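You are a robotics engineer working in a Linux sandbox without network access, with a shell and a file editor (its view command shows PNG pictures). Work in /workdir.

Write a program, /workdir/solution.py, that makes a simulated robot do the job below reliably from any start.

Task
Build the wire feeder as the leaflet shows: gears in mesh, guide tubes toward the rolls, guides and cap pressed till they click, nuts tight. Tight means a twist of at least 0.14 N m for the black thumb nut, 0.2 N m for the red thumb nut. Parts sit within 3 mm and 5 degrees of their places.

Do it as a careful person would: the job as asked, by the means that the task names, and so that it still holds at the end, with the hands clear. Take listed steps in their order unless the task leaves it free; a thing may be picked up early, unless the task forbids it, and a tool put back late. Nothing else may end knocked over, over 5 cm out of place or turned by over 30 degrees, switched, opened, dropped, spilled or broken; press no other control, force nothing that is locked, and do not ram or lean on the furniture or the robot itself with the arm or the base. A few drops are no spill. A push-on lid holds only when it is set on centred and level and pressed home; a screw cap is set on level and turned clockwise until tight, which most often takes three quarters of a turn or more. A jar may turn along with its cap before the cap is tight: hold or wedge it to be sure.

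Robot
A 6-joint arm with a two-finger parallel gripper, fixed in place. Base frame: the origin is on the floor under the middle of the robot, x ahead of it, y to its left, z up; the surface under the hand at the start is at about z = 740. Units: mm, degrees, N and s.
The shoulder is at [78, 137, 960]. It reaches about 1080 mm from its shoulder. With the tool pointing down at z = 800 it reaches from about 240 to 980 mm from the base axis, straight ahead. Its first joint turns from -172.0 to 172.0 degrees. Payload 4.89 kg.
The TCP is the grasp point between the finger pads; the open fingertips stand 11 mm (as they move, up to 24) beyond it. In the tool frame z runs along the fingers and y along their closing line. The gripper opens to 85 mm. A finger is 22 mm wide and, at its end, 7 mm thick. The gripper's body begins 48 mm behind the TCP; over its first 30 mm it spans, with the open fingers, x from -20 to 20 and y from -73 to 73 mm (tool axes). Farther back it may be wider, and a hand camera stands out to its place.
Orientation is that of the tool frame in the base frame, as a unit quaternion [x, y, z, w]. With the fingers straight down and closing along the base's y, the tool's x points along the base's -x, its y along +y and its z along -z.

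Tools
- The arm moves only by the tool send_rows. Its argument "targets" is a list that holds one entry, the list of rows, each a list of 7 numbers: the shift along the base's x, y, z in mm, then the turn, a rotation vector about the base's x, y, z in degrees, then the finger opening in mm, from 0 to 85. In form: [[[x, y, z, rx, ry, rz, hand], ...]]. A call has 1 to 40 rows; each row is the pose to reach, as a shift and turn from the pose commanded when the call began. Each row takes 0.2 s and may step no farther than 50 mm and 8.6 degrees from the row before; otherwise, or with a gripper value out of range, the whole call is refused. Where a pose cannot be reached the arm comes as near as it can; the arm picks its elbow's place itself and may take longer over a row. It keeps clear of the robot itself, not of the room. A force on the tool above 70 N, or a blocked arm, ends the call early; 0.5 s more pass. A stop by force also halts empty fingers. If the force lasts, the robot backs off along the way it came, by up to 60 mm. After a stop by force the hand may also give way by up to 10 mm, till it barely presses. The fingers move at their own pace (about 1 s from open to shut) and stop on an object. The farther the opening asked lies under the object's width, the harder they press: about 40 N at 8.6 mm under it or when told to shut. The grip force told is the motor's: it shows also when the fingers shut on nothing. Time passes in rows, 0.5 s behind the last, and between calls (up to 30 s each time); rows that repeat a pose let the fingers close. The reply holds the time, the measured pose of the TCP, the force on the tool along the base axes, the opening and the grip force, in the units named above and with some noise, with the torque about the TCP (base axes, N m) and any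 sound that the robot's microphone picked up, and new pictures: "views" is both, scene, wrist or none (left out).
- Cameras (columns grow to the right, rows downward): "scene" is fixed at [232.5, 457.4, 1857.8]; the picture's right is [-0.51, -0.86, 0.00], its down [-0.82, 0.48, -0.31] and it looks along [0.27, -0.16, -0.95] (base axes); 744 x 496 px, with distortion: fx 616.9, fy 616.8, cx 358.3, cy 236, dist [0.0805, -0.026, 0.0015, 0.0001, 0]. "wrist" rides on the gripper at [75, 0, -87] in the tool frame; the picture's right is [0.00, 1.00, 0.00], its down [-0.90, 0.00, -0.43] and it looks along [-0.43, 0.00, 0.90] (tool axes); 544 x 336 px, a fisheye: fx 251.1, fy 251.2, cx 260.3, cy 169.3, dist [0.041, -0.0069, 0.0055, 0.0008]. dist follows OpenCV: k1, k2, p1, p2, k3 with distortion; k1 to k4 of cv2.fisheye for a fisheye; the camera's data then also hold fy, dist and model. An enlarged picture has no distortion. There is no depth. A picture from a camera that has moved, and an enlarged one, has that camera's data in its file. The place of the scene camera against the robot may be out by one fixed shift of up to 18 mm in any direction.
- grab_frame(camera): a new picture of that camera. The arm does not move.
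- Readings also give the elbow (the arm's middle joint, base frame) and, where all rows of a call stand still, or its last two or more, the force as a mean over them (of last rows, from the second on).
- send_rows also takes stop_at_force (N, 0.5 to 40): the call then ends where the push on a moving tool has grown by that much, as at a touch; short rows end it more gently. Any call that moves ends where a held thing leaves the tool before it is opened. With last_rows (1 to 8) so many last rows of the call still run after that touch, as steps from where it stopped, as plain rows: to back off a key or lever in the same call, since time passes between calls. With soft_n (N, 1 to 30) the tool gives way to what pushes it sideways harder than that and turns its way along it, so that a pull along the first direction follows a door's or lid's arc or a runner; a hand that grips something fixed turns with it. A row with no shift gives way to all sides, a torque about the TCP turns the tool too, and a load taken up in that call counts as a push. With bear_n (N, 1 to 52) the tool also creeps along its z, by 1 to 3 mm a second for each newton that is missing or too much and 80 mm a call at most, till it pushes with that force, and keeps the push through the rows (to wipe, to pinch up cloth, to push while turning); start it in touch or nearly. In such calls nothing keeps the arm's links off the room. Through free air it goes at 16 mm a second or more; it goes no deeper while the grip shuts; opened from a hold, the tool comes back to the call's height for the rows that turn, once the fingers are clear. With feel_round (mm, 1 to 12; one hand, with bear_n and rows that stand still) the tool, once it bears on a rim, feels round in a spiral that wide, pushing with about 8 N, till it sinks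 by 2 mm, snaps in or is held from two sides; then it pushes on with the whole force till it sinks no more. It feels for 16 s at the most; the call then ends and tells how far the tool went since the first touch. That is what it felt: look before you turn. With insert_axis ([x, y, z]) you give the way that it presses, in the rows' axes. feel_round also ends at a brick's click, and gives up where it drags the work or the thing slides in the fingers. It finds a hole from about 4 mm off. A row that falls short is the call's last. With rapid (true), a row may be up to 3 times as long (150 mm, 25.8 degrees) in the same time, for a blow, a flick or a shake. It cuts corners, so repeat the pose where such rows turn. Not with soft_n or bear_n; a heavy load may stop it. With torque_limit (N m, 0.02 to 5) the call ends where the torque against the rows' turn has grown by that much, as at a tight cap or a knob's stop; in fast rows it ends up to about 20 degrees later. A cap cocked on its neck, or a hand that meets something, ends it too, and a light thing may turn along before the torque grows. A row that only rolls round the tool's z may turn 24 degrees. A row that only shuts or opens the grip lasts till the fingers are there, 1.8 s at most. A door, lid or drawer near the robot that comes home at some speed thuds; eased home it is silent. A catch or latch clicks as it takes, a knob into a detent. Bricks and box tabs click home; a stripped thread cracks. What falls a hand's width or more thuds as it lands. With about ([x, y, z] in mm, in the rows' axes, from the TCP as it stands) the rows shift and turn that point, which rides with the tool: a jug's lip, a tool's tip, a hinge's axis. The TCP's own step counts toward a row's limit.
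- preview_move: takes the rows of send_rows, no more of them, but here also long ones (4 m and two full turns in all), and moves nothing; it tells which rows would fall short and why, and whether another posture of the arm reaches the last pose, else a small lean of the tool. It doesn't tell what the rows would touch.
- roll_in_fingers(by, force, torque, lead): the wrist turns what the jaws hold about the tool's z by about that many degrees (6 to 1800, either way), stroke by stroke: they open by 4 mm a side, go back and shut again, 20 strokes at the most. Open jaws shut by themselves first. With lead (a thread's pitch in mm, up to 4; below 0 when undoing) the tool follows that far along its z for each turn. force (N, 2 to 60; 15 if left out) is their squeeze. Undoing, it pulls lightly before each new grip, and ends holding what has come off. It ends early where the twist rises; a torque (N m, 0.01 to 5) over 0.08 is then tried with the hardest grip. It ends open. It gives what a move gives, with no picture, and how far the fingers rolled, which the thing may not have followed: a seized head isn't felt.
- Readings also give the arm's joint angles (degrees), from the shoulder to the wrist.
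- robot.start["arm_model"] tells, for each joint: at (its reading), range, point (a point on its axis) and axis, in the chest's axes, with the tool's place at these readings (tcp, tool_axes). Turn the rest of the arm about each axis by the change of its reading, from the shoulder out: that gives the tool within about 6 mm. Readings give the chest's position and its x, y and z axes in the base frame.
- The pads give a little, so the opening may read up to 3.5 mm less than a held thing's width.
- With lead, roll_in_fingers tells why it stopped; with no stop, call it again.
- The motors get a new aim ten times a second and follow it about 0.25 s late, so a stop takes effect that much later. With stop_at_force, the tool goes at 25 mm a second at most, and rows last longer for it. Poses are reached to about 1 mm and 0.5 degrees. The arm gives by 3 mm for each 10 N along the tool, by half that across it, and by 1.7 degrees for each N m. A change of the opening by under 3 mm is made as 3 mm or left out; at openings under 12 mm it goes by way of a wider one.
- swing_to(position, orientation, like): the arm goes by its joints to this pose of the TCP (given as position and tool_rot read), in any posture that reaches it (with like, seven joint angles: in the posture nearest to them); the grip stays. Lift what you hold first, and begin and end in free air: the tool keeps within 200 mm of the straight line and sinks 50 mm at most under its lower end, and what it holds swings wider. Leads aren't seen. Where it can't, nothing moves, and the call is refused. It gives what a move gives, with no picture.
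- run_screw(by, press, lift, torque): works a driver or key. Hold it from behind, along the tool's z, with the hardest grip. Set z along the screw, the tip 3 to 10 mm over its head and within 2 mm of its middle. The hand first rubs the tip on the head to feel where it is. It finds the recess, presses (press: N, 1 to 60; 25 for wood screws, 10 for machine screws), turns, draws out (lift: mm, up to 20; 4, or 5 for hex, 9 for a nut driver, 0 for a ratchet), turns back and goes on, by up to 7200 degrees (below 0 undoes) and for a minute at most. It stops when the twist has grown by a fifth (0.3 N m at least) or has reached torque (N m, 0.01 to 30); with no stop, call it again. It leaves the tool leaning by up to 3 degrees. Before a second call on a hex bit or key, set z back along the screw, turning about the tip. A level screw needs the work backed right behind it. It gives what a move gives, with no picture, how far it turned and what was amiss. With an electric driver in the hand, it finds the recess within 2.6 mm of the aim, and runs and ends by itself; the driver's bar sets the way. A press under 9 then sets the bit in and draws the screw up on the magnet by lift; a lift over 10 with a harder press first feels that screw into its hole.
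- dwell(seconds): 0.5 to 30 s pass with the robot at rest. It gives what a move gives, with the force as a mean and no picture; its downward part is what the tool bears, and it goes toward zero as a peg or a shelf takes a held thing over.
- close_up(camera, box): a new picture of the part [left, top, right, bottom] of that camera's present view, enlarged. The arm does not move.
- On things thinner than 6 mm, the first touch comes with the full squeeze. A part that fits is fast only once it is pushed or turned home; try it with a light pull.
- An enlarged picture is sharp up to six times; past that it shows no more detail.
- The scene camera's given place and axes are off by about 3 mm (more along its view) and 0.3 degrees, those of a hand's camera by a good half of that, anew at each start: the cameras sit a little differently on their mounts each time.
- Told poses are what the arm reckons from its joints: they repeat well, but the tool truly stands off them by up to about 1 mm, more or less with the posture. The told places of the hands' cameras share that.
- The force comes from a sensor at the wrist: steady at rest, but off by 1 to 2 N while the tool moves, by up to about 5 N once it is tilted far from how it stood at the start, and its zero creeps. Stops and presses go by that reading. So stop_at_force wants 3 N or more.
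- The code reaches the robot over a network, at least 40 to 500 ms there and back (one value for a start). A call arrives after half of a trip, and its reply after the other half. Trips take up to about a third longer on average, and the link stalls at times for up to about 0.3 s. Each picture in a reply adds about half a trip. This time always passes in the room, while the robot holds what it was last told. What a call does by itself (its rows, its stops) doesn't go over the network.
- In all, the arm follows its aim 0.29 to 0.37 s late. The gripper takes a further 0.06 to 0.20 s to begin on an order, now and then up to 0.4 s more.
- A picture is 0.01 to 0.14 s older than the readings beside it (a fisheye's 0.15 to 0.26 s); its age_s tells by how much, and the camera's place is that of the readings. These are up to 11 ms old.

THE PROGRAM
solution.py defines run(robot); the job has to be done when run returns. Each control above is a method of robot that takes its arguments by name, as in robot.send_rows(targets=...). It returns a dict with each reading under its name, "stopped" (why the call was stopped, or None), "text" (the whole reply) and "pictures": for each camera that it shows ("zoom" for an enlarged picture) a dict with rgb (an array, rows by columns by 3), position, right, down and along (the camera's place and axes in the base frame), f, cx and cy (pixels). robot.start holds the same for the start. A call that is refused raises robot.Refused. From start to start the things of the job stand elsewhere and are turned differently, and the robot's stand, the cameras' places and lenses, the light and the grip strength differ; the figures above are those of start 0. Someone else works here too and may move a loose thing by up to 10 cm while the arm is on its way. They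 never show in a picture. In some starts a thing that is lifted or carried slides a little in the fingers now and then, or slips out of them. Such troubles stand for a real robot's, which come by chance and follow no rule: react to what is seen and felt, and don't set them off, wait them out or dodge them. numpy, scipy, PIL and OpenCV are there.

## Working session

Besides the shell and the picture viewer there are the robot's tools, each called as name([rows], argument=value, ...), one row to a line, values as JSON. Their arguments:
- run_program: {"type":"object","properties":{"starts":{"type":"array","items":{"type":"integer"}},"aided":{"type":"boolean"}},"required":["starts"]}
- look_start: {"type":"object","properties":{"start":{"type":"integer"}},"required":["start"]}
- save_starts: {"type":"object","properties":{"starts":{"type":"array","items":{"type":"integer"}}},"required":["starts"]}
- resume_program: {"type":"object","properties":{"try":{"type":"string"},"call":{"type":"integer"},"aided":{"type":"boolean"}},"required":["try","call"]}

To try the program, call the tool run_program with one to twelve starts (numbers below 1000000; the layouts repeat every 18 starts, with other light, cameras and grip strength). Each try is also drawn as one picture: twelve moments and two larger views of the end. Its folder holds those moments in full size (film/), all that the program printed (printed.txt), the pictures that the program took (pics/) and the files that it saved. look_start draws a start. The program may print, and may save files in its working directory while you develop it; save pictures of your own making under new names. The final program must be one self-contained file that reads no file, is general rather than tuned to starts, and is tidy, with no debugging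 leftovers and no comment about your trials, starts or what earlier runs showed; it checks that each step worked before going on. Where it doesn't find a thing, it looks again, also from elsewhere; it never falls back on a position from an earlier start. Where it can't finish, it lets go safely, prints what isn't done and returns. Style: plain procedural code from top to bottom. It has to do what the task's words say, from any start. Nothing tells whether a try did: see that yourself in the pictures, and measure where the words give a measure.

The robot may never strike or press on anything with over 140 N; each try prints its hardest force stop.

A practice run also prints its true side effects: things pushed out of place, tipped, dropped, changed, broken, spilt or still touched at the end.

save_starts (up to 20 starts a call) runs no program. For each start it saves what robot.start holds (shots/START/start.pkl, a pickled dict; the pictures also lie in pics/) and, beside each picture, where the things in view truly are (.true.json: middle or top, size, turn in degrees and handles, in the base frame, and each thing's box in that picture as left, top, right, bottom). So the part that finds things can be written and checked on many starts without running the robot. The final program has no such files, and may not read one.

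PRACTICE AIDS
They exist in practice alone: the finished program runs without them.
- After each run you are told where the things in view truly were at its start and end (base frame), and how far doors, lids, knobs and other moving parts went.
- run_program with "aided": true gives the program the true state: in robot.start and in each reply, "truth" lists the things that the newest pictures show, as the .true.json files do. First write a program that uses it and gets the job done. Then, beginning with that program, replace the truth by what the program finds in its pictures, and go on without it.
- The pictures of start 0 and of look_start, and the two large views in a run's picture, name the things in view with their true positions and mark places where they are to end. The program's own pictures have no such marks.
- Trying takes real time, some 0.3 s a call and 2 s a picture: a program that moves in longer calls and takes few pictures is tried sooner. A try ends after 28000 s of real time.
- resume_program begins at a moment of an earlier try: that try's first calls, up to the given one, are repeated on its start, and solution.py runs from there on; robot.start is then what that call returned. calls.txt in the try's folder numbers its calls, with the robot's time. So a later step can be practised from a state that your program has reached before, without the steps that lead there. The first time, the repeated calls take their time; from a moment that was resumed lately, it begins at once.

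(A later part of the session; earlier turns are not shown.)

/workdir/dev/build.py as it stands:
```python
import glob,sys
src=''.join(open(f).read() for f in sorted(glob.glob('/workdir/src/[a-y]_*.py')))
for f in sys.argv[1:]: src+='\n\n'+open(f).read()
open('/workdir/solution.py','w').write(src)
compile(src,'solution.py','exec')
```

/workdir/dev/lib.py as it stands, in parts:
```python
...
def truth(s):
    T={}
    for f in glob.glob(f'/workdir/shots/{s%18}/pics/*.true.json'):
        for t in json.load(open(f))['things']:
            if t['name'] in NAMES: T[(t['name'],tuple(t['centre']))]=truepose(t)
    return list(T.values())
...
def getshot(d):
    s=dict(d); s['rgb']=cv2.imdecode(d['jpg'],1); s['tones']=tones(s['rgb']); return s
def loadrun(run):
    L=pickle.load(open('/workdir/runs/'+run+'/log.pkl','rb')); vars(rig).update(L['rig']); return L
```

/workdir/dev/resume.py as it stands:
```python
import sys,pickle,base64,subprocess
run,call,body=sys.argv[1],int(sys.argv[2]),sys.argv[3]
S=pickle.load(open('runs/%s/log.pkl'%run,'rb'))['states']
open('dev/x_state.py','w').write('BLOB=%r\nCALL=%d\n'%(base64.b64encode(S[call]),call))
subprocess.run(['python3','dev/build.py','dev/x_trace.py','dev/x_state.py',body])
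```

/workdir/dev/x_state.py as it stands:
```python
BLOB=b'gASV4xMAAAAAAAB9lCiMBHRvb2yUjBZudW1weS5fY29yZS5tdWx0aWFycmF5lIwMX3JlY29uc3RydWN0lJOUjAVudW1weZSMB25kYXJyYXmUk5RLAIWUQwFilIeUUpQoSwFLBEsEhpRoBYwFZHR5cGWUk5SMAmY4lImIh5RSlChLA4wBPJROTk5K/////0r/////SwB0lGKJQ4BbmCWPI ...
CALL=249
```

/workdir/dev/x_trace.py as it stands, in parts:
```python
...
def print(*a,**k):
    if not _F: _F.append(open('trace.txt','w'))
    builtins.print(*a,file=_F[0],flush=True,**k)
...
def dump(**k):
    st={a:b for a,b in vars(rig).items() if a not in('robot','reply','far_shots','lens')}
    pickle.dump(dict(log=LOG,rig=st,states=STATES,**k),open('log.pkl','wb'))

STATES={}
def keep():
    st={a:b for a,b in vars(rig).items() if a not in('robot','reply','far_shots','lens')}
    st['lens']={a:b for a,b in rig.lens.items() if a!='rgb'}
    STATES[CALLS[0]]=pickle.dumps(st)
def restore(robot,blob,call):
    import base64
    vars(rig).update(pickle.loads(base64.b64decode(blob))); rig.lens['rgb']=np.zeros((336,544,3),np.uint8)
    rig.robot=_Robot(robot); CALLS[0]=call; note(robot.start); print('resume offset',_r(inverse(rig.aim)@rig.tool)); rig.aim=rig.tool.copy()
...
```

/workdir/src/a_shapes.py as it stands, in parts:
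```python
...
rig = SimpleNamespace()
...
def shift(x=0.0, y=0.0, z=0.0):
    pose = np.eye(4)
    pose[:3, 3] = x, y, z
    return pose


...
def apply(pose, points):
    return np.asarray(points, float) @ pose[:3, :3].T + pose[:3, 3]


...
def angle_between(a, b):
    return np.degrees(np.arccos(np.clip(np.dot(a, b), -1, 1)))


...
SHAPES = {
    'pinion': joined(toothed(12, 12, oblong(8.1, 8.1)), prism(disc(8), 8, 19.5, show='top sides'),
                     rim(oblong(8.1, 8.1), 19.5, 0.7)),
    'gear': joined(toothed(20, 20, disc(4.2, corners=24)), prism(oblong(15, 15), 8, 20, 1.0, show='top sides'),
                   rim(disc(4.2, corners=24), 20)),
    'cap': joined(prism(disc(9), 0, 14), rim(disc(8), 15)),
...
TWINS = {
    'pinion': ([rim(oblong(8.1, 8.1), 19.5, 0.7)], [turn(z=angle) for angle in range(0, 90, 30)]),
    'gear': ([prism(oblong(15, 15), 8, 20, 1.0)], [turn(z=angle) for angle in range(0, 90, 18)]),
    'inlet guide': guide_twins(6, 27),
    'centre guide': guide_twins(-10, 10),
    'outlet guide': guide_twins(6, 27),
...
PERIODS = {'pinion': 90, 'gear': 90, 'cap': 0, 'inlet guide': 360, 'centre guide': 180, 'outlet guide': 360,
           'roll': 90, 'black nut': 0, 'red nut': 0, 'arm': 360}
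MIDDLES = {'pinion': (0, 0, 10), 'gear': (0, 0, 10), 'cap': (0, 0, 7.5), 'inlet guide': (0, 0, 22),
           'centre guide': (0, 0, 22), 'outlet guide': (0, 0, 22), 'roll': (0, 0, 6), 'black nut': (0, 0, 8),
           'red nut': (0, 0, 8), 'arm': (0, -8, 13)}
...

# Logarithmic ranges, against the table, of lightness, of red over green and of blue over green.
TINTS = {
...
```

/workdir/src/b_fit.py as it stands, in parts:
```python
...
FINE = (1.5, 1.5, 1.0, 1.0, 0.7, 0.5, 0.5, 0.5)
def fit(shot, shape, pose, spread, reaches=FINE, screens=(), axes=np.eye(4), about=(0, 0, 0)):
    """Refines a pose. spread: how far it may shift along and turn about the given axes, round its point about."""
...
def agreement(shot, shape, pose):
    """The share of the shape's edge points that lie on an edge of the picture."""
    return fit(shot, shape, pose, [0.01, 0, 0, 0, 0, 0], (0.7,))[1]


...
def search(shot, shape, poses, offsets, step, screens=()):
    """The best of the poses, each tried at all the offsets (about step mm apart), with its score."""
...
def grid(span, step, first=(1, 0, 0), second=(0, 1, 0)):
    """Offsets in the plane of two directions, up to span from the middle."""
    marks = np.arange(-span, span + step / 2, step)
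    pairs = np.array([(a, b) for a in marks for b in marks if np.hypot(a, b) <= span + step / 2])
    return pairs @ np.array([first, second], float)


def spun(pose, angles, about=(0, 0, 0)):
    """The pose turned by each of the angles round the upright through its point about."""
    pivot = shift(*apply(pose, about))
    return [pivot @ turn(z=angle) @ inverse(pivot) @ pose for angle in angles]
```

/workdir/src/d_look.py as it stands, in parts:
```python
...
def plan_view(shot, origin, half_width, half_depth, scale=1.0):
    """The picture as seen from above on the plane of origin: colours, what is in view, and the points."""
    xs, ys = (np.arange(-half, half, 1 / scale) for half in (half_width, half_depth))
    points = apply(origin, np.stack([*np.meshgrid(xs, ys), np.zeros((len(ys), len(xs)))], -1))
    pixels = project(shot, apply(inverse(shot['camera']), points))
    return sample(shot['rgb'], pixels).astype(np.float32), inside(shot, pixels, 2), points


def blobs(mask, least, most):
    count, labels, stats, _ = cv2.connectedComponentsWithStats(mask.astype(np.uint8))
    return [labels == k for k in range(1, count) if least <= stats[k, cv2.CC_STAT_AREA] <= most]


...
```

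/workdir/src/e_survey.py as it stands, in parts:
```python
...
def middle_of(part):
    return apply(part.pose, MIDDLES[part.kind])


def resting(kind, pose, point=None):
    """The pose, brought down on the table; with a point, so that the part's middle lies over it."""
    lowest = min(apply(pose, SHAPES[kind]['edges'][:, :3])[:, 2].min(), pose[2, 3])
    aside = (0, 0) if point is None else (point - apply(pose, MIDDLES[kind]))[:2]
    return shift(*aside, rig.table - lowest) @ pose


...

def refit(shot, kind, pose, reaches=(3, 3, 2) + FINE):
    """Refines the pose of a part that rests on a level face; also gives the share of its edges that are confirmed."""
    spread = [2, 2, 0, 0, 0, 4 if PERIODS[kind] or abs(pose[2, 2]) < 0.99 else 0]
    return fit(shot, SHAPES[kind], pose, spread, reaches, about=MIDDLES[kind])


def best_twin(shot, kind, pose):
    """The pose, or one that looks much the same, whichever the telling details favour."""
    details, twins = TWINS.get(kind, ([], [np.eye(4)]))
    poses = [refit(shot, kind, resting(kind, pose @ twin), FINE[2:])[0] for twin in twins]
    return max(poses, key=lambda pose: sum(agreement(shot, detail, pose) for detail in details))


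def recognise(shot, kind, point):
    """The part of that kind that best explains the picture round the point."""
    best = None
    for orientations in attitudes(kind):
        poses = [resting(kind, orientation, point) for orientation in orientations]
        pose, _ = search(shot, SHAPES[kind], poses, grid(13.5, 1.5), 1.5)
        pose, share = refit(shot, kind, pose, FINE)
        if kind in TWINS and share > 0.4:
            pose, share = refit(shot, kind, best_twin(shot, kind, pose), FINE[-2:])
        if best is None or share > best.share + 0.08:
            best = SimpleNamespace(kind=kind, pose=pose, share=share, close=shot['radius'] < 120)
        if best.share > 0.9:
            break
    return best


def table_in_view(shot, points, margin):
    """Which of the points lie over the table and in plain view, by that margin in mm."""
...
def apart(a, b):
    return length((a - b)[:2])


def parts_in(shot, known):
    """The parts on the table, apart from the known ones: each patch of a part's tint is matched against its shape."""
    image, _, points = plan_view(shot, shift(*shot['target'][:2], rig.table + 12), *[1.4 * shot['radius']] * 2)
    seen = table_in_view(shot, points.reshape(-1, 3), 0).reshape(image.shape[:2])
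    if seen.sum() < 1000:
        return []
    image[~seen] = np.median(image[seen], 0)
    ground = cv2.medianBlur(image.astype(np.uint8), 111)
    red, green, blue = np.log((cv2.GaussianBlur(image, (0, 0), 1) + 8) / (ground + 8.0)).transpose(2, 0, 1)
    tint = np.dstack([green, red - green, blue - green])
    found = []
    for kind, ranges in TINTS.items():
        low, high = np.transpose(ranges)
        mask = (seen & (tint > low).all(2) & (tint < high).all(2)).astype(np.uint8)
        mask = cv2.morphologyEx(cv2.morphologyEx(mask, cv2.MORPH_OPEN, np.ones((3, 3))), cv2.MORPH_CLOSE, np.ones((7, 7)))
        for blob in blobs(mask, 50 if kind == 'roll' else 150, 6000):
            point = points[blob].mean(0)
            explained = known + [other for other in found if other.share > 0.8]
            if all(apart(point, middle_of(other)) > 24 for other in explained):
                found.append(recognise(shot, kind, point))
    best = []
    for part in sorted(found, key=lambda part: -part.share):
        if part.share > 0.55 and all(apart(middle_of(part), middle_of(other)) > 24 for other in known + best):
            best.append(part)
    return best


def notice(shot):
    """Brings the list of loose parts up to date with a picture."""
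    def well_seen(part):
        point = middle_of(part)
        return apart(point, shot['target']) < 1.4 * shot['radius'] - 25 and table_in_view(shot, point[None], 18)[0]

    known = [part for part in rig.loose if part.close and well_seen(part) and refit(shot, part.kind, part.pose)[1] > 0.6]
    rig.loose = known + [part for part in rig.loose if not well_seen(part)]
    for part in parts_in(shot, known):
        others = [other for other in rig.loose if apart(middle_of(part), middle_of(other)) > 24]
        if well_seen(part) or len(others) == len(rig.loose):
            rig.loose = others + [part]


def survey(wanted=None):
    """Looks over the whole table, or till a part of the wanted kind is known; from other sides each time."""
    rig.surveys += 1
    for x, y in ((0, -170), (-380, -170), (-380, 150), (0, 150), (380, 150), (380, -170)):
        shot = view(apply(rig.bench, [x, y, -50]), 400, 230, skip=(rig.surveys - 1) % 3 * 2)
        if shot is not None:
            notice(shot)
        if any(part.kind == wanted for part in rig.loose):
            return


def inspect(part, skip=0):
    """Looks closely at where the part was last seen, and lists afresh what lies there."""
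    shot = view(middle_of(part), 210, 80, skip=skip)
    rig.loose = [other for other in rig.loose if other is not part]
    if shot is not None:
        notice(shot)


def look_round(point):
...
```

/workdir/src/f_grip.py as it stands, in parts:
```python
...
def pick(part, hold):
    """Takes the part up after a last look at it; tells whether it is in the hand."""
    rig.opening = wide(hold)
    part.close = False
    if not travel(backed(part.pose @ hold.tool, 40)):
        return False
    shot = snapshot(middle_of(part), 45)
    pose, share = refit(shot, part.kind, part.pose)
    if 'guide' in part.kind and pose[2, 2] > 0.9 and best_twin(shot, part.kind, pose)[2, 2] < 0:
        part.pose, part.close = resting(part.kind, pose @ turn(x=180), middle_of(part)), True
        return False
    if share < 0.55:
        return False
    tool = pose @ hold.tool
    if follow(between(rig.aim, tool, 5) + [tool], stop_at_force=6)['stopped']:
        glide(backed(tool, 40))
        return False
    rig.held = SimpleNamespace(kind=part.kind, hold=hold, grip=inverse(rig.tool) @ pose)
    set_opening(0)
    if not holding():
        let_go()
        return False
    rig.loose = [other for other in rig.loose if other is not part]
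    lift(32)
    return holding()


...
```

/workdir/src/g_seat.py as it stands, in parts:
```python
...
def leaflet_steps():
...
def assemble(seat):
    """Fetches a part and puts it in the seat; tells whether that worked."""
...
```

View /workdir/pics/v.png

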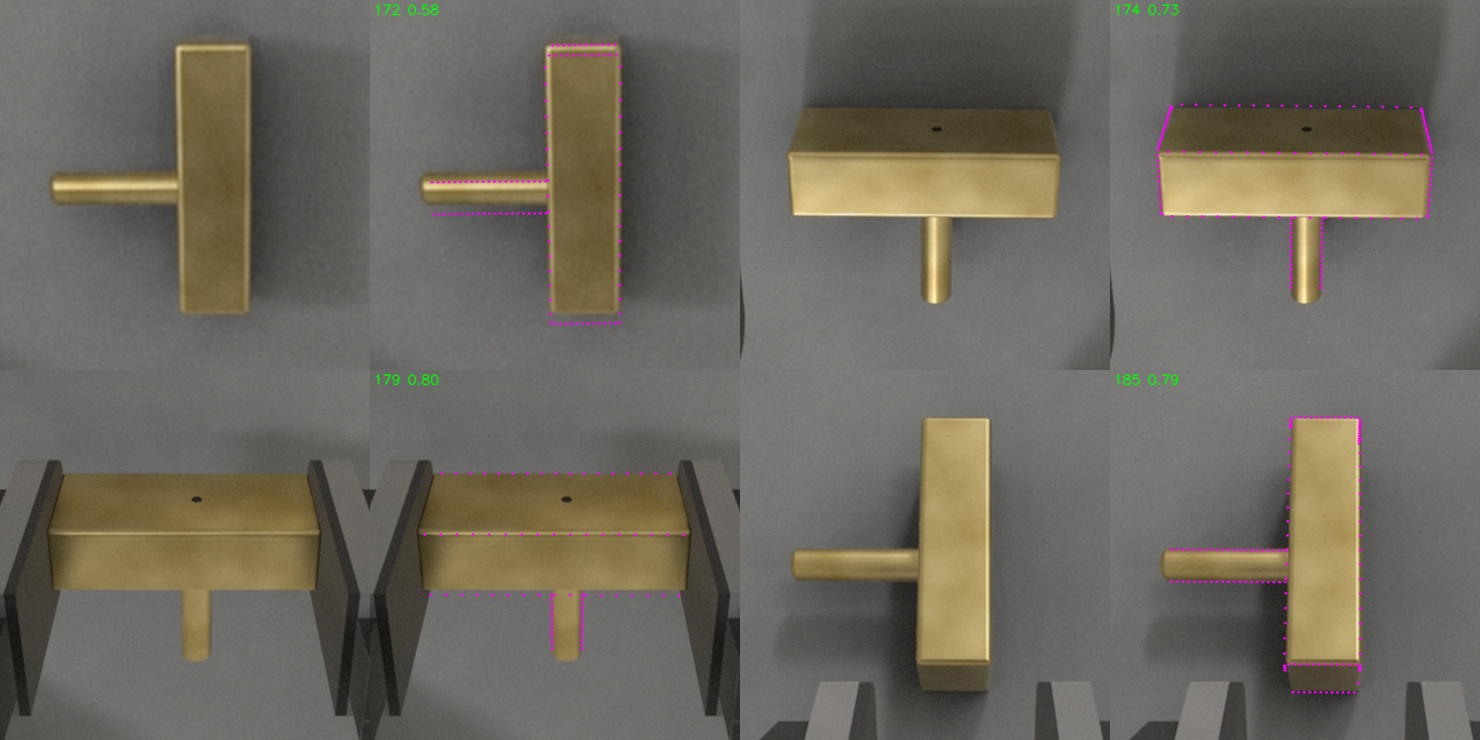

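```bash
cd /workdir && python3 - <<'EOF'
p='src/e_survey.py'; s=open(p).read()
a=s.index("def refit("); b=s.index("def best_twin")
s=s[:a]+'''def refit(shot, kind, pose, span=0.0):
    """Refines the pose of a part that rests on a level face; also gives the share of its edges that are confirmed."""
    spins = PERIODS[kind] or abs(pose[2, 2]) < 0.99
    if span:
        poses = spun(pose, (0, -2.5, 2.5, -5, 5) if spins else (0,), MIDDLES[kind])
        pose, _ = search(shot, SHAPES[kind], poses, grid(span, 0.7), 0.7)
    return fit(shot, SHAPES[kind], pose, [2, 2, 0, 0, 0, 4 if spins else 0], FINE[1:], about=MIDDLES[kind])


'''+s[b:]
s=s.replace("poses = [refit(shot, kind, resting(kind, pose @ twin), FINE[2:])[0] for twin in twins]","poses = [refit(shot, kind, resting(kind, pose @ twin))[0] for twin in twins]")
s=s.replace("pose, share = refit(shot, kind, pose, FINE)","pose, share = refit(shot, kind, pose, 2.8)")
s=s.replace("pose, share = refit(shot, kind, best_twin(shot, kind, pose), FINE[-2:])","pose, share = refit(shot, kind, best_twin(shot, kind, pose))")
s=s.replace("refit(shot, part.kind, part.pose)[1] > 0.6","refit(shot, part.kind, part.pose, 2.8)[1] > 0.6")
a=s.index("def parts_in("); b=s.index("def notice")
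s=s[:a]+'''def patches(shot):
    """Each patch on the table that has the tint of a part: the kinds that it may be, and its middle."""
    image, _, points = plan_view(shot, shift(*shot['target'][:2], rig.table + 12), *[1.4 * shot['radius']] * 2)
    seen = table_in_view(shot, points.reshape(-1, 3), 0).reshape(image.shape[:2])
    if seen.sum() < 1000:
        return []
    image[~seen] = np.median(image[seen], 0)
    ground = cv2.medianBlur(image.astype(np.uint8), 111)
    red, green, blue = np.log((cv2.GaussianBlur(image, (0, 0), 1) + 8) / (ground + 8.0)).transpose(2, 0, 1)
    tint = np.dstack([green, red - green, blue - green])
    found = []
    for kinds, *ranges in TINTS:
        low, high = np.transpose(ranges)
        mask = (seen & (tint > low).all(2) & (tint < high).all(2)).astype(np.uint8)
        mask = cv2.morphologyEx(cv2.morphologyEx(mask, cv2.MORPH_OPEN, np.ones((3, 3))), cv2.MORPH_CLOSE, np.ones((7, 7)))
        found += [(kinds, points[blob].mean(0)) for blob in blobs(mask, 50 if kinds == ['roll'] else 130, 6000)]
    return found


def parts_in(shot, known, expected):
    """The parts on the table, apart from the known ones, that match their shapes where they are expected or tinted."""
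    found, tried = [], []
    for kinds, point in [([part.kind], middle_of(part)) for part in expected] + patches(shot):
        for kind in kinds:
            explained = known + [other for other in found if other.share > 0.8]
            if all(apart(point, middle_of(other)) > 24 for other in explained):
                if all(kind != other or apart(point, place) > 4 for other, place in tried):
                    found.append(recognise(shot, kind, point))
                    tried.append((kind, point))
    best = []
    for part in sorted(found, key=lambda part: -part.share):
        if part.share > 0.55 and all(apart(middle_of(part), middle_of(other)) > 24 for other in known + best):
            best.append(part)
    return best


'''+s[b:]
s=s.replace("""    rig.loose = known + [part for part in rig.loose if not well_seen(part)]
    for part in parts_in(shot, known):""","""    expected = [part for part in rig.loose if well_seen(part)]
    rig.loose = known + [part for part in rig.loose if not well_seen(part)]
    for part in parts_in(shot, known, expected):""")
s=s.replace("""    rig.loose = [other for other in rig.loose if other is not part]
    if shot is not None:
        notice(shot)

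""","""    if shot is not None:
        notice(shot)
    rig.loose = [other for other in rig.loose if other is not part]

""")
open(p,'w').write(s)
p='src/a_shapes.py'; s=open(p).read()
a=s.index("# Logarithmic ranges"); 
s=s[:a]+'''# The kinds that a tint points to, with its logarithmic ranges, against the table, of lightness,
# of red over green and of blue over green.
TINTS = [
    (['cap'], (-0.6, 2), (0.05, 0.5), (-4, -0.9)),
    (['red nut'], (-2, 1), (0.5, 3), (-0.6, 0.3)),
    (['centre guide'], (-2, 1), (-2, -0.22), (0.3, 2)),
    (['outlet guide'], (-1.2, 1), (0.07, 0.35), (-0.85, -0.33)),
    (['gear'], (0.1, 2), (0.03, 0.2), (-0.33, -0.12)),
    (['inlet guide'], (0.35, 2), (-0.1, 0.1), (-0.11, 0.1)),
    (['arm'], (-1, 0.25), (-0.15, 0.04), (-0.45, -0.11)),
    (['pinion', 'black nut', 'roll'], (-4, -0.5), (-0.2, 0.2), (-0.15, 0.2)),
    (['pinion', 'black nut', 'roll'], (-4, -0.4), (-0.2, 0.2), (-0.15, 0.2)),
    (['roll'], (-4, -0.22), (-0.1, 0.15), (-0.25, 0.1)),
]
'''
open(p,'w').write(s)
p='src/f_grip.py'; s=open(p).read()
s=s.replace("pose, share = refit(shot, part.kind, part.pose)","pose, share = refit(shot, part.kind, part.pose, 4.2)")
open(p,'w').write(s)
EOF
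cat > dev/t14.py <<'EOF'
from lib import *
# replay all survey/inspect shots of runs, list what is found against the truth at the start
for run in sys.argv[1:]:
    L=loadrun(run); T=truth(int(run.split('start')[1])); first=min(L['states'])
    rig.fitted=[]; rig.held=None
    for d in L['log']:
        if d['radius'] in(230,80,170) and d['call']>18 and (d['call']<=first or d['radius']==80):
            s=getshot(d); t=time.process_time(); F=parts_in(s,[],[]); out=[]
            for p in F:
                k,P=min(T,key=lambda q:apart(apply(q[1],MIDDLES[q[0]]),middle_of(p))); e=apart(apply(P,MIDDLES[k]),middle_of(p))
                out.append('%s%s %.2f/%.0f'%('' if k==p.kind and e<6 else '!!',p.kind[:6],p.share,e))
            print(d['call'],d['radius'],'%.1fs'%(time.process_time()-t),', '.join(out))
EOF
python3 dev/t14.py 023_start15 023_start1
```

```text
21 230 7.1s roll 0.88/1, cap 0.80/1, red nu 0.71/1, pinion 0.65/1, !!roll 0.56/5
23 230 4.6s gear 0.88/1, cap 0.78/1, centre 0.74/0, pinion 0.67/1
25 230 8.1s centre 0.92/1, gear 0.84/1, inlet  0.79/2, outlet 0.79/1, gear 0.76/1
27 230 16.5s outlet 0.93/1, cap 0.85/2, inlet  0.82/1, roll 0.81/1, black  0.78/1, gear 0.75/0, gear 0.68/1
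29 230 8.6s black  0.94/1, black  0.83/0, !!black  0.80/20, arm 0.72/1
31 230 12.2s red nu 0.99/1, roll 0.95/1, black  0.95/0, black  0.95/1, red nu 0.89/1, arm 0.77/1, arm 0.72/1
33 80 0.4s pinion 0.86/1
48 80 2.9s gear 0.92/1, outlet 0.88/0, inlet  0.70/1
63 80 1.3s gear 0.90/0, centre 0.76/1
78 80 3.0s roll 0.92/1, cap 0.73/1
95 80 1.8s inlet  1.00/1
172 80 3.1s outlet 0.78/0
211 80 1.9s roll 0.82/1
217 80 1.2s roll 0.90/1
223 80 1.1s roll 0.90/1
229 80 2.1s roll 0.77/1
244 80 1.7s roll 0.73/0
254 80 1.6s roll 0.85/1
273 80 1.2s roll 0.84/0
283 80 1.9s roll 0.79/1
297 80 2.0s roll 0.80/1
21 230 7.1s roll 0.97/2, red nu 0.94/3, roll 0.91/3, centre 0.80/2
23 230 4.9s inlet  0.88/2, centre 0.83/2, outlet 0.81/2, pinion 0.77/1
25 230 4.7s gear 0.98/2, gear 0.96/2, !!black  0.63/6
27 230 8.7s red nu 0.95/4, centre 0.94/2, arm 0.86/3, cap 0.84/2, gear 0.82/3, roll 0.81/3, gear 0.80/2
29 230 7.7s red nu 0.97/3, black  0.97/3, black  0.94/2, arm 0.86/2, arm 0.85/2
31 230 6.4s red nu 1.00/2, red nu 1.00/2, roll 0.96/2, black  0.95/2, arm 0.87/1
34 80 0.5s pinion 0.85/1
61 80 1.9s gear 0.99/1, centre 0.78/1
76 80 0.6s gear 0.97/1
102 80 1.0s cap 0.79/1
118 80 2.5s inlet  1.00/1, outlet 0.72/0
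148 80 1.0s centre 0.90/0
178 80 1.3s outlet 0.78/1
207 80 1.9s roll 0.86/1
213 80 1.1s red nu 1.00/0, roll 0.85/1
242 80 1.6s roll 0.84/1
250 80 0.9s roll 0.82/1
258 80 1.5s roll 0.79/1
266 80 1.5s roll 0.83/1
274 80 1.5s roll 0.82/1
```

```bash
cd /workdir && cat > dev/x_r1.py <<'EOF'
def run(robot):
    restore(robot,BLOB,CALL)
    try:
        for seat in leaflet_steps()[len(rig.fitted):]:
            keep()
            if not assemble(seat): break
        keep()
    finally: dump(); builtins.print(len(rig.fitted),list(STATES))
EOF
python3 dev/resume.py 023_start15 242 dev/x_r1.py
```

```text
(no output)
```

resume_program(try="023_start15", call=242)

```text
start 15: the program ran to its end; ended at 1169 s after 237 calls; force stops 0; side effects: none; picture: runs/024_start15/film.png
truly, at the start (base frame, mm): black pinion middle [410.0, 467.0, 750.0], turned -67.0 degrees; cream gear middle [697.0, 421.0, 750.0], turned -169.0 degrees; steel feed roll middle [747.0, 136.0, 746.0], turned -160.0 degrees; green pressure arm middle [682.0, -149.0, 753.0], turned 114.0 degrees; cream gear middle [621.0, 533.0, 750.0], turned 48.0 degrees; steel feed roll middle [492.0, 285.0, 746.0], turned 24.0 degrees; green pressure arm middle [700.0, -45.0, 753.0], turned 69.0 degrees; black thumb nut middle [579.0, 18.0, 748.0], turned -131.0 degrees; red thumb nut middle [481.0, 61.0, 748.0], turned -168.0 degrees; black thumb nut middle [647.0, 33.0, 748.0], turned 150.0 degrees; red thumb nut middle [480.0, -179.0, 748.0], turned 176.0 degrees; white inlet guide middle [760.0, 352.0, 749.0], turned 66.0 degrees; blue centre guide middle [591.0, 606.0, 749.0], turned 165.0 degrees; brass outlet guide middle [792.0, 419.0, 749.0], turned 91.0 degrees;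 yellow shaft cap middle [540.0, 361.0, 747.0], turned 148.0 degrees
truly, at the end (base frame, mm): black pinion middle [580.0, 215.0, 810.0], turned -90.0 degrees; cream gear middle [593.0, 245.0, 810.0], turned -135.0 degrees; steel feed roll middle [593.0, 185.0, 814.0], turned -62.0 degrees; green pressure arm middle [649.0, 185.0, 811.0], turned -90.0 degrees; cream gear middle [593.0, 185.0, 810.0], turned 28.0 degrees; steel feed roll middle [593.0, 245.0, 814.0], turned -46.0 degrees; green pressure arm middle [649.0, 245.0, 811.0], turned -90.0 degrees; black thumb nut middle [593.0, 185.0, 829.0], turned -18.0 degrees; red thumb nut middle [657.0, 245.0, 828.0], turned 49.0 degrees; black thumb nut middle [593.0, 245.0, 829.0], turned 66.0 degrees; red thumb nut middle [658.0, 185.0, 828.0], turned 77.0 degrees; white inlet guide middle [611.0, 282.0, 812.0], turned -91.0 degrees; blue centre guide middle [612.0, 215.0, 812.0], turned 90.0 degrees; brass outlet guide middle [611.0, 148.0, 812.0], turned -90.0 degrees; yellow shaft cap middle [580.0, 215.0, 827.0], turned 133.0 degrees; wire feeder body middle [624.0, 192.0, 783.0], turned -90.0 degrees
15 [242, 257, 309, 364, 395, 412, 445, 479]
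```

```bash
cd /workdir; cut -c1-230 runs/024_start15/trace.txt | grep -v "force$" | head -90; cat runs/024_start15/printed.txt | tail; ls runs/024_start15 runs/024_start15/film
```

```text
resume offset P(0.2 0.1 0.3|-0.1 -0.0 0.2)
#244 t493   inspect (<kind=black nut pose=P(741.6 138.7 739.0|0.0 0.0 0.0) share=0.58 close=False>) -> None 
#244 t493  locate (roll) -> <kind=roll pose=P(746.6 135.7 739.0|0.0 0.0 22.8) share=0.73 close=True> 
#249 t505  pick  -> True 
    plate P(-0.1 -0.1 0.0|0.0 0.0 0.1) share 0.89
    grip change [0.0 -0.3 -0.2] [-0.0 0.0 -0.3] shares 0.91 gap 36.9 N 38.8 
#254 t515   ease_in  -> True 
    seat roll P(0.1 0.1 0.7|-0.0 0.0 -0.4) share 0.95
#257 t518  install  -> True 
#257 t518 assemble  -> True 
#259 t520   inspect (<kind=black nut pose=P(646.9 32.7 739.0|0.0 0.0 0.0) share=0.84 close=False>) -> None 
#259 t520  locate (black nut) -> <kind=black nut pose=P(646.7 33.1 739.0|0.0 0.0 0.0) share=0.87 close=True> 
#264 t532  pick  -> True 
    plate P(0.1 0.2 -0.0|-0.0 -0.0 -0.1) share 0.98
    grip change [-0.0 0.6 -0.0] [-0.0 0.0 0.0] shares 0.91 gap 26.0 N 38.6 
   #270 send_rows {'torque_limit': 0.1} [-29.9 -30.5 59.4] F [-0.4, -0.2, 3.3] M [-0.05, -0.06, 0.03] gap 26.0 | 
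   #302 send_rows {'torque_limit': 0.08} [-29.7 -30.9 57.6] F [-1.1, 0.1, 0.5] M [-0.02, -0.16, -0.13] gap 25.6 | stopped in row 8: the torque grew by the amount asked
   #304 send_rows {'torque_limit': 0.266} [-29.7 -31.0 57.6] F [-0.8, 0.6, -0.1] M [-0.07, -0.12, -0.14] gap 25.6 | stopped in row 11: the torque grew by the amount asked
   #306 send_rows {'torque_limit': 0.266} [-29.8 -30.9 57.7] F [-0.1, 0.3, 0.1] M [0.0, -0.03, -0.24] gap 25.6 | stopped in row 3: the torque grew by the amount asked
#306 t664   tighten  -> True 
    seat black nut P(-0.1 0.0 1.6|0.0 -0.0 0.0) share 0.89
#309 t667  install  -> True 
#309 t667 assemble  -> True cpu4
#311 t669   inspect (<kind=black nut pose=P(578.4 17.5 739.0|0.0 0.0 0.0) share=0.93 close=False>) -> None 
#311 t669  locate (black nut) -> <kind=black nut pose=P(578.3 18.1 739.0|0.0 0.0 0.0) share=0.86 close=True> 
#317 t686  pick  -> True 
    plate P(-0.2 -0.5 0.0|0.0 0.0 0.1) share 1.00
    grip change [-0.0 0.2 -0.5] [-0.0 -0.0 0.0] shares 0.89 gap 26.0 N 39.0 
   #325 send_rows {'torque_limit': 0.1} [29.6 -30.6 58.8] F [-0.8, 0.0, 3.8] M [-0.08, -0.07, 0.01] gap 26.0 | 
   #357 send_rows {'torque_limit': 0.08} [29.9 -30.7 58.0] F [-0.3, 0.1, 1.2] M [-0.02, -0.08, -0.13] gap 26.0 | stopped in row 8: the torque grew by the amount asked
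   #359 send_rows {'torque_limit': 0.266} [30.2 -30.9 57.3] F [-0.3, 0.8, 0.1] M [-0.11, -0.05, -0.07] gap 25.6 | stopped in row 7: the torque grew by the amount asked
   #361 send_rows {'torque_limit': 0.266} [30.2 -30.9 57.4] F [-0.5, 0.5, -0.4] M [-0.09, -0.1, -0.04] gap 26.0 | stopped in row 5: the torque grew by the amount asked
#361 t826   tighten  -> True 
    seat black nut P(-0.0 0.0 1.0|-0.0 -0.0 0.0) share 0.86
#364 t829  install  -> True 
#364 t829 assemble  -> True cpu4
#366 t832   inspect (<kind=arm pose=P(691.5 -42.4 739.0|0.0 0.0 69.2) share=0.72 close=False>) -> None 
#366 t832  locate (arm) -> <kind=arm pose=P(691.5 -42.3 739.0|0.0 0.0 69.2) share=0.78 close=True> 
#366 t832  plan_moving  -> (<width=30 risk=0.00>,P(697.5 -40.9 739.0|0.0 0.0 60.0)) 
#372 t848  pick  -> True 
    grip change [0.0 0.5 -0.6] [0.0 -0.0 -0.5] shares 0.82 gap 30.0 N 38.5 
#378 t858  set_down  -> True 
#378 t858  locate (arm) -> <kind=arm pose=P(697.5 -40.9 739.0|0.0 0.0 60.0) share=1.00 close=True> 
#384 t871  pick  -> True 
    plate P(-0.2 -0.0 0.0|-0.0 -0.0 -0.1) share 0.98
    grip change [0.0 0.4 0.2] [0.0 -0.0 -0.3] shares 0.81 gap 30.0 N 38.4 
   #391 send_rows {'bear_n': 7} [-29.0 36.3 50.6] F [2.8, 0.8, -0.1] M [-0.1, -0.13, -0.03] gap 30.0 | 
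   #392 send_rows {'bear_n': 10, 'feel_round': 2.5} [-29.6 37.0 28.3] F [0.7, 0.4, 1.1] M [-0.06, -0.05, 0.02] gap 30.0 | mean force: [2.42, 0.43, 5.47] / the tool went since the first touch: [0.2, 0.4, -10.6] / stopped in row 5: 
#392 t894   ease_in  -> True 
    seat arm P(0.0 0.1 0.3|-0.0 0.0 -0.2) share 0.78
#395 t898  install  -> True 
#395 t898 assemble  -> True cpu3
#397 t902   inspect (<kind=arm pose=P(674.1 -151.9 739.0|0.0 0.0 113.8) share=0.77 close=False>) -> None 
#397 t902  locate (arm) -> <kind=arm pose=P(674.4 -152.0 739.0|0.0 0.0 113.9) share=0.72 close=True> 
#403 t917  pick  -> True 
    plate P(-0.1 0.1 -0.0|-0.0 -0.0 -0.0) share 0.97
    grip change [-0.0 0.1 0.0] [0.0 0.0 0.0] shares 0.76 gap 30.0 N 38.4 
#409 t931   ease_in  -> True 
    seat arm P(0.1 0.1 0.1|0.0 -0.0 0.1) share 0.81
#412 t934  install  -> True 
#412 t934 assemble  -> True cpu4
#414 t938   inspect (<kind=red nut pose=P(480.3 61.0 739.0|0.0 0.0 0.0) share=0.99 close=False>) -> None 
#414 t938  locate (red nut) -> <kind=red nut pose=P(480.5 61.1 739.0|0.0 0.0 0.0) share=0.90 close=True> 
#419 t948  pick  -> True 
    plate P(0.1 -0.1 -0.0|-0.0 -0.0 -0.1) share 1.00
    grip change [-0.0 0.0 -0.2] [0.0 0.0 -0.0] shares 0.94 gap 25.6 N 38.8 
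   #426 send_rows {'torque_limit': 0.1} [-30.4 33.9 58.7] F [-0.4, -0.3, 3.8] M [0.03, -0.13, 0.04] gap 25.6 | 
   #438 send_rows {'torque_limit': 0.08} [-30.4 33.6 56.9] F [-0.4, -0.7, 1.6] M [0.1, -0.04, -0.07] gap 25.6 | stopped in row 7: the torque grew by the amount asked
   #440 send_rows {'torque_limit': 0.38} [-30.2 33.7 57.0] F [0.0, 1.1, -0.1] M [-0.13, 0.0, -0.3] gap 26.0 | stopped in row 14: the torque grew by the amount asked
   #442 send_rows {'torque_limit': 0.38} [-30.0 33.8 57.1] F [-0.2, 0.7, 0.5] M [-0.12, -0.07, -0.35] gap 25.6 | stopped in row 3: the torque grew by the amount asked
#442 t1045   tighten  -> True 
    seat red nut P(-0.0 -0.0 0.3|-0.0 0.0 -0.0) share 0.98
#445 t1048  install  -> True 
#445 t1048 assemble  -> True 
#447 t1052   inspect (<kind=red nut pose=P(479.3 -178.8 739.0|0.0 0.0 0.0) share=0.89 close=False>) -> None 
#447 t1052  locate (red nut) -> <kind=red nut pose=P(478.8 -178.3 739.0|0.0 0.0 0.0) share=0.90 close=True> 
#453 t1067  pick  -> True 
    plate P(-0.0 -0.3 0.0|0.0 0.0 0.1) share 0.90
    grip change [0.0 0.2 -0.1] [-0.0 0.0 0.0] shares 0.93 gap 26.0 N 38.5 
   #460 send_rows {'torque_limit': 0.1} [30.0 34.3 58.4] F [2.9, 0.9, 2.8] M [-0.05, 0.05, 0.03] gap 26.0 | 
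   #472 send_rows {'torque_limit': 0.08} [29.7 34.0 57.1] F [-0.6, 0.3, 0.8] M [-0.13, 0.02, -0.09] gap 25.6 | stopped in row 7: the torque grew by the amount asked
   #474 send_rows {'torque_limit': 0.38} [29.6 33.7 57.4] F [1.0, 2.1, 0.0] M [-0.2, -0.06, -0.29] gap 25.6 | stopped in row 17: the torque grew by the amount asked
   #476 send_rows {'torque_limit': 0.38} [29.8 33.5 56.7] F [-1.1, 0.4, 1.2] M [-0.14, -0.06, -0.33] gap 25.6 | stopped in row 8: the torque grew by the amount asked
#476 t1166   tighten  -> True 
    seat red nut P(-0.1 -0.0 0.4|-0.0 -0.0 0.0) share 0.97
#479 t1169  install  -> True 
#479 t1169 assemble  -> True 
15 [242, 257, 309, 364, 395, 412, 445, 479]
runs/024_start15:
calls.txt
film
film.png
log.pkl
pics
printed.txt
solution.py
trace.txt

runs/024_start15/film:
00_0s.png
01_41s.png
02_92s.png
03_132s.png
04_191s.png
05_274s.png
06_383s.png
07_529s.png
08_733s.png
09_863s.png
10_1010s.png
11_1169s.png
```

View /workdir/runs/024_start15/film.png

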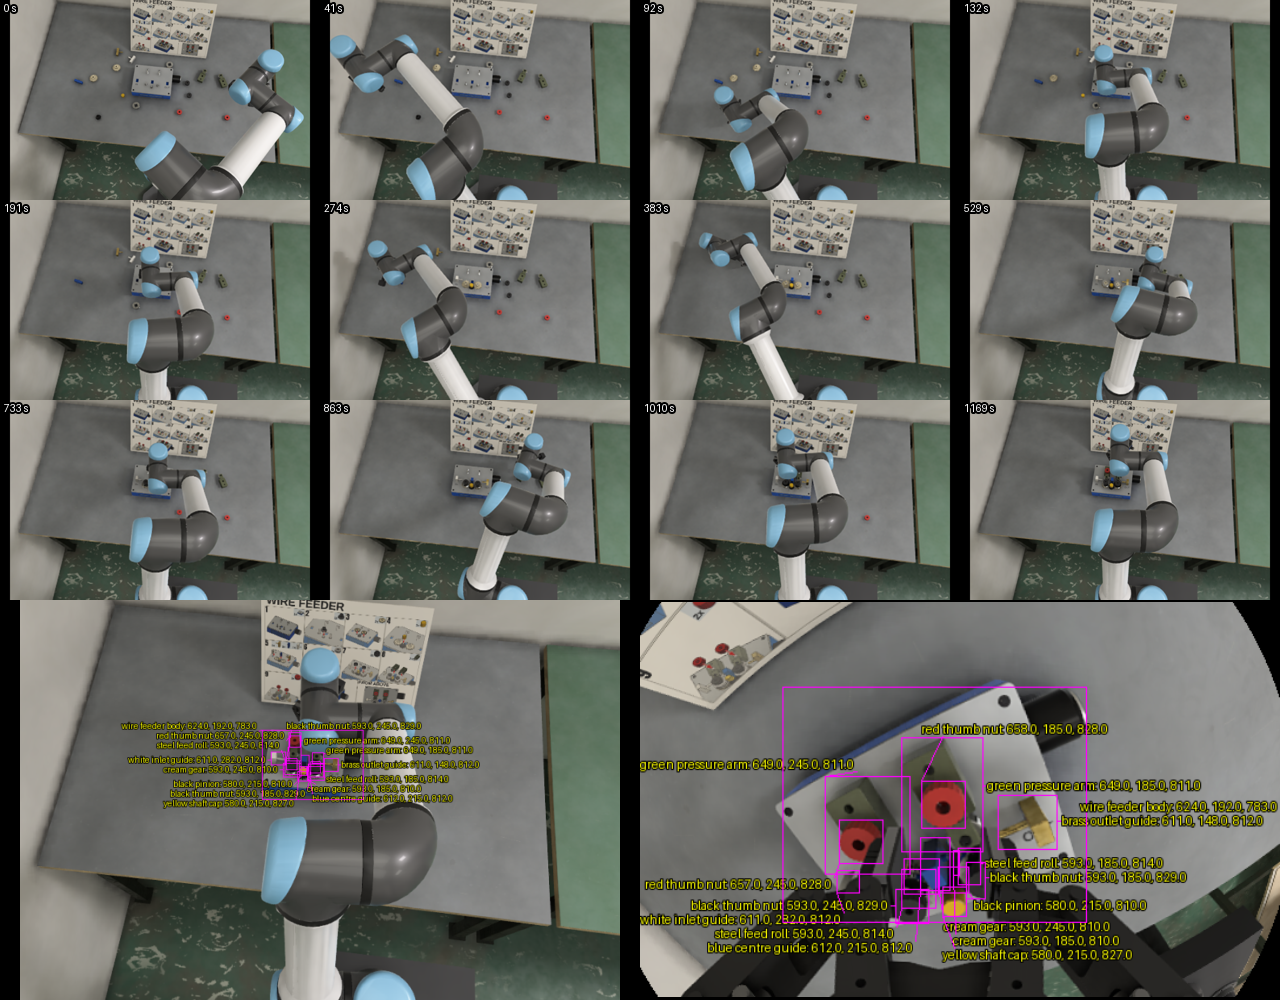

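```bash
cd /workdir && head -5 runs/024_start15/calls.txt | cut -c1-200; tail -3 runs/024_start15/calls.txt | cut -c1-200; ls -l --time-style=full-iso runs/024_start15 runs/023_start15 runs/023_start1 | cut -c20-; ls -l --time-style=full-iso runs/024_start15/pics | awk '{print $7,$9}' | sed -n '2,200p' | grep png | awk 'NR%4==1' | head -30
```

```text
1 3.6 s send_rows
2 3.8 s close_up
3 5.7 s send_rows
4 5.9 s close_up
5 11.3 s send_rows
477 1167.0 s send_rows
478 1168.7 s send_rows
479 1168.9 s close_up


agent     5872 1970-01-01 00:00:00.000000000 +0000 calls.txt
agent     4096 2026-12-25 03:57:19.348515571 +0000 film
agent  1475887 1970-01-01 00:00:00.000000000 +0000 film.png
agent 40470328 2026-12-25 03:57:04.076515013 +0000 log.pkl
agent     4096 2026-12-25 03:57:02.629915686 +0000 pics
agent       55 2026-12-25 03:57:04.076515013 +0000 printed.txt
agent    71486 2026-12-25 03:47:36.562601237 +0000 solution.py
agent    10030 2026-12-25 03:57:04.060515012 +0000 trace.txt



agent     6537 1970-01-01 00:00:00.000000000 +0000 calls.txt
agent     4096 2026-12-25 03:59:29.840520340 +0000 film
agent  1451703 1970-01-01 00:00:00.000000000 +0000 film.png
agent 42980812 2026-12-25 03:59:04.288519406 +0000 log.pkl
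agent    12288 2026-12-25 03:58:59.456716693 +0000 pics
agent       53 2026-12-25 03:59:04.292519407 +0000 printed.txt
agent    71486 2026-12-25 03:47:36.036502678 +0000 solution.py
agent    10434 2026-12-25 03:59:04.260519405 +0000 trace.txt



agent    10319 1970-01-01 00:00:00.000000000 +0000 calls.txt
agent     4096 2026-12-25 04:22:32.604570879 +0000 film
agent  1430358 1970-01-01 00:00:00.000000000 +0000 film.png
agent 14518401 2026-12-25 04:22:08.580570001 +0000 log.pkl
agent     4096 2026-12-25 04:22:08.439477713 +0000 pics
agent       44 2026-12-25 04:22:08.584570001 +0000 printed.txt
agent    78719 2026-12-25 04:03:50.009847005 +0000 solution.py
agent     7870 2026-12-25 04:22:08.564570001 +0000 trace.txt
00:00:00.000000000 283_zoom.png
00:00:00.000000000 294_zoom.png
00:00:00.000000000 309_zoom.png
00:00:00.000000000 361_zoom.png
00:00:00.000000000 417_zoom.png
00:00:00.000000000 439_zoom.png
00:00:00.000000000 453_zoom.png
00:00:00.000000000 467_zoom.png
00:00:00.000000000 500_zoom.png
00:00:00.000000000 513_zoom.png
```

```bash
cd /workdir && cat > dev/t15.py <<'EOF'
from lib import *
for run in sys.argv[1:]:
    L=loadrun(run)
    for d in L['log']:
        if d['radius']==45:
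            f=d['fits'][0]; kind=f[0][0]
            if kind not in TWINS: continue
            s=getshot(d); pose,share=refit(s,kind,f[1],4.2)
            details,twins=TWINS[kind]
            P=[refit(s,kind,resting(kind,pose@t))[0] for t in twins]
            print(run,d['call'],kind,'up %.1f lean %.0f'%(pose[2,2],angle_between(s['tool'][:3,2],[0,0,-1])),'%.2f'%share,np.array([sum(agreement(s,x,p) for x in details) for p in P]))
EOF
python3 dev/t15.py 023_start15 023_start1 022_start4
```

```text
023_start15 35 pinion up 1.0 lean 0 0.89 [1.   0.27 0.29]
023_start15 50 gear up 1.0 lean 0 0.95 [0.84 0.17 0.14 0.14 0.15]
023_start15 65 gear up 1.0 lean 0 0.89 [0.73 0.14 0.14 0.13 0.17]
023_start15 97 inlet guide up 0.0 lean 0 0.99 [1.98 1.13 1.05]
023_start15 109 inlet guide up 0.0 lean 45 0.83 [1.67 0.87 1.58]
023_start15 120 inlet guide up 1.0 lean 0 0.90 [1.81 1.3  1.3 ]
023_start15 134 centre guide up 0.0 lean 0 0.80 [1.85 0.81 1.08]
023_start15 145 centre guide up 0.0 lean 45 0.88 [1.81 0.94 1.51]
023_start15 156 centre guide up 1.0 lean 0 0.91 [1.82 0.89 0.89]
023_start15 174 outlet guide up 0.0 lean 0 0.72 [1.58 1.02 1.04]
023_start15 185 outlet guide up 0.0 lean 45 0.80 [1.34 1.34 1.11]
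023_start15 197 outlet guide up 1.0 lean 0 0.72 [1.8  1.19 1.19]
023_start1 37 pinion up 1.0 lean 30 0.90 [1.   0.36 0.38]
023_start1 48 pinion up 1.0 lean 0 0.90 [1.   0.41 0.33]
023_start1 63 gear up 1.0 lean 0 0.92 [0.77 0.15 0.16 0.16 0.17]
023_start1 78 gear up 1.0 lean 15 0.97 [0.89 0.21 0.15 0.15 0.2 ]
023_start1 89 gear up 1.0 lean 0 0.91 [0.79 0.16 0.14 0.15 0.18]
023_start1 120 inlet guide up 0.0 lean 45 1.00 [2.   1.01 1.49]
023_start1 132 inlet guide up 1.0 lean 1 0.98 [1.9  1.05 1.05]
023_start1 151 centre guide up 0.0 lean 45 0.98 [1.93 1.01 1.39]
023_start1 163 centre guide up 1.0 lean 0 0.93 [1.87 1.04 1.04]
023_start1 180 outlet guide up 0.0 lean 45 0.95 [1.91 0.94 1.42]
023_start1 192 outlet guide up 1.0 lean 1 0.96 [1.77 1.27 1.27]
022_start4 39 pinion up 1.0 lean 0 0.88 [0.92 0.38 0.3 ]
022_start4 54 gear up 1.0 lean 0 0.96 [0.87 0.17 0.13 0.15 0.2 ]
022_start4 69 gear up 1.0 lean 0 0.93 [0.81 0.17 0.11 0.14 0.16]
022_start4 98 inlet guide up 0.0 lean 45 0.91 [1.88 1.15 1.53]
022_start4 109 inlet guide up 1.0 lean 0 0.77 [1.3  1.15 1.15]
022_start4 128 centre guide up 0.0 lean 45 0.93 [1.81 0.91 1.44]
022_start4 140 centre guide up 1.0 lean 0 0.99 [1.94 1.14 1.14]
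022_start4 156 outlet guide up 0.0 lean 0 0.69 [1.42 1.15 0.86]
022_start4 167 outlet guide up 0.0 lean 0 0.71 [1.37 0.89 1.02]
022_start4 178 outlet guide up 0.0 lean 0 0.75 [1.45 0.98 1.04]
```

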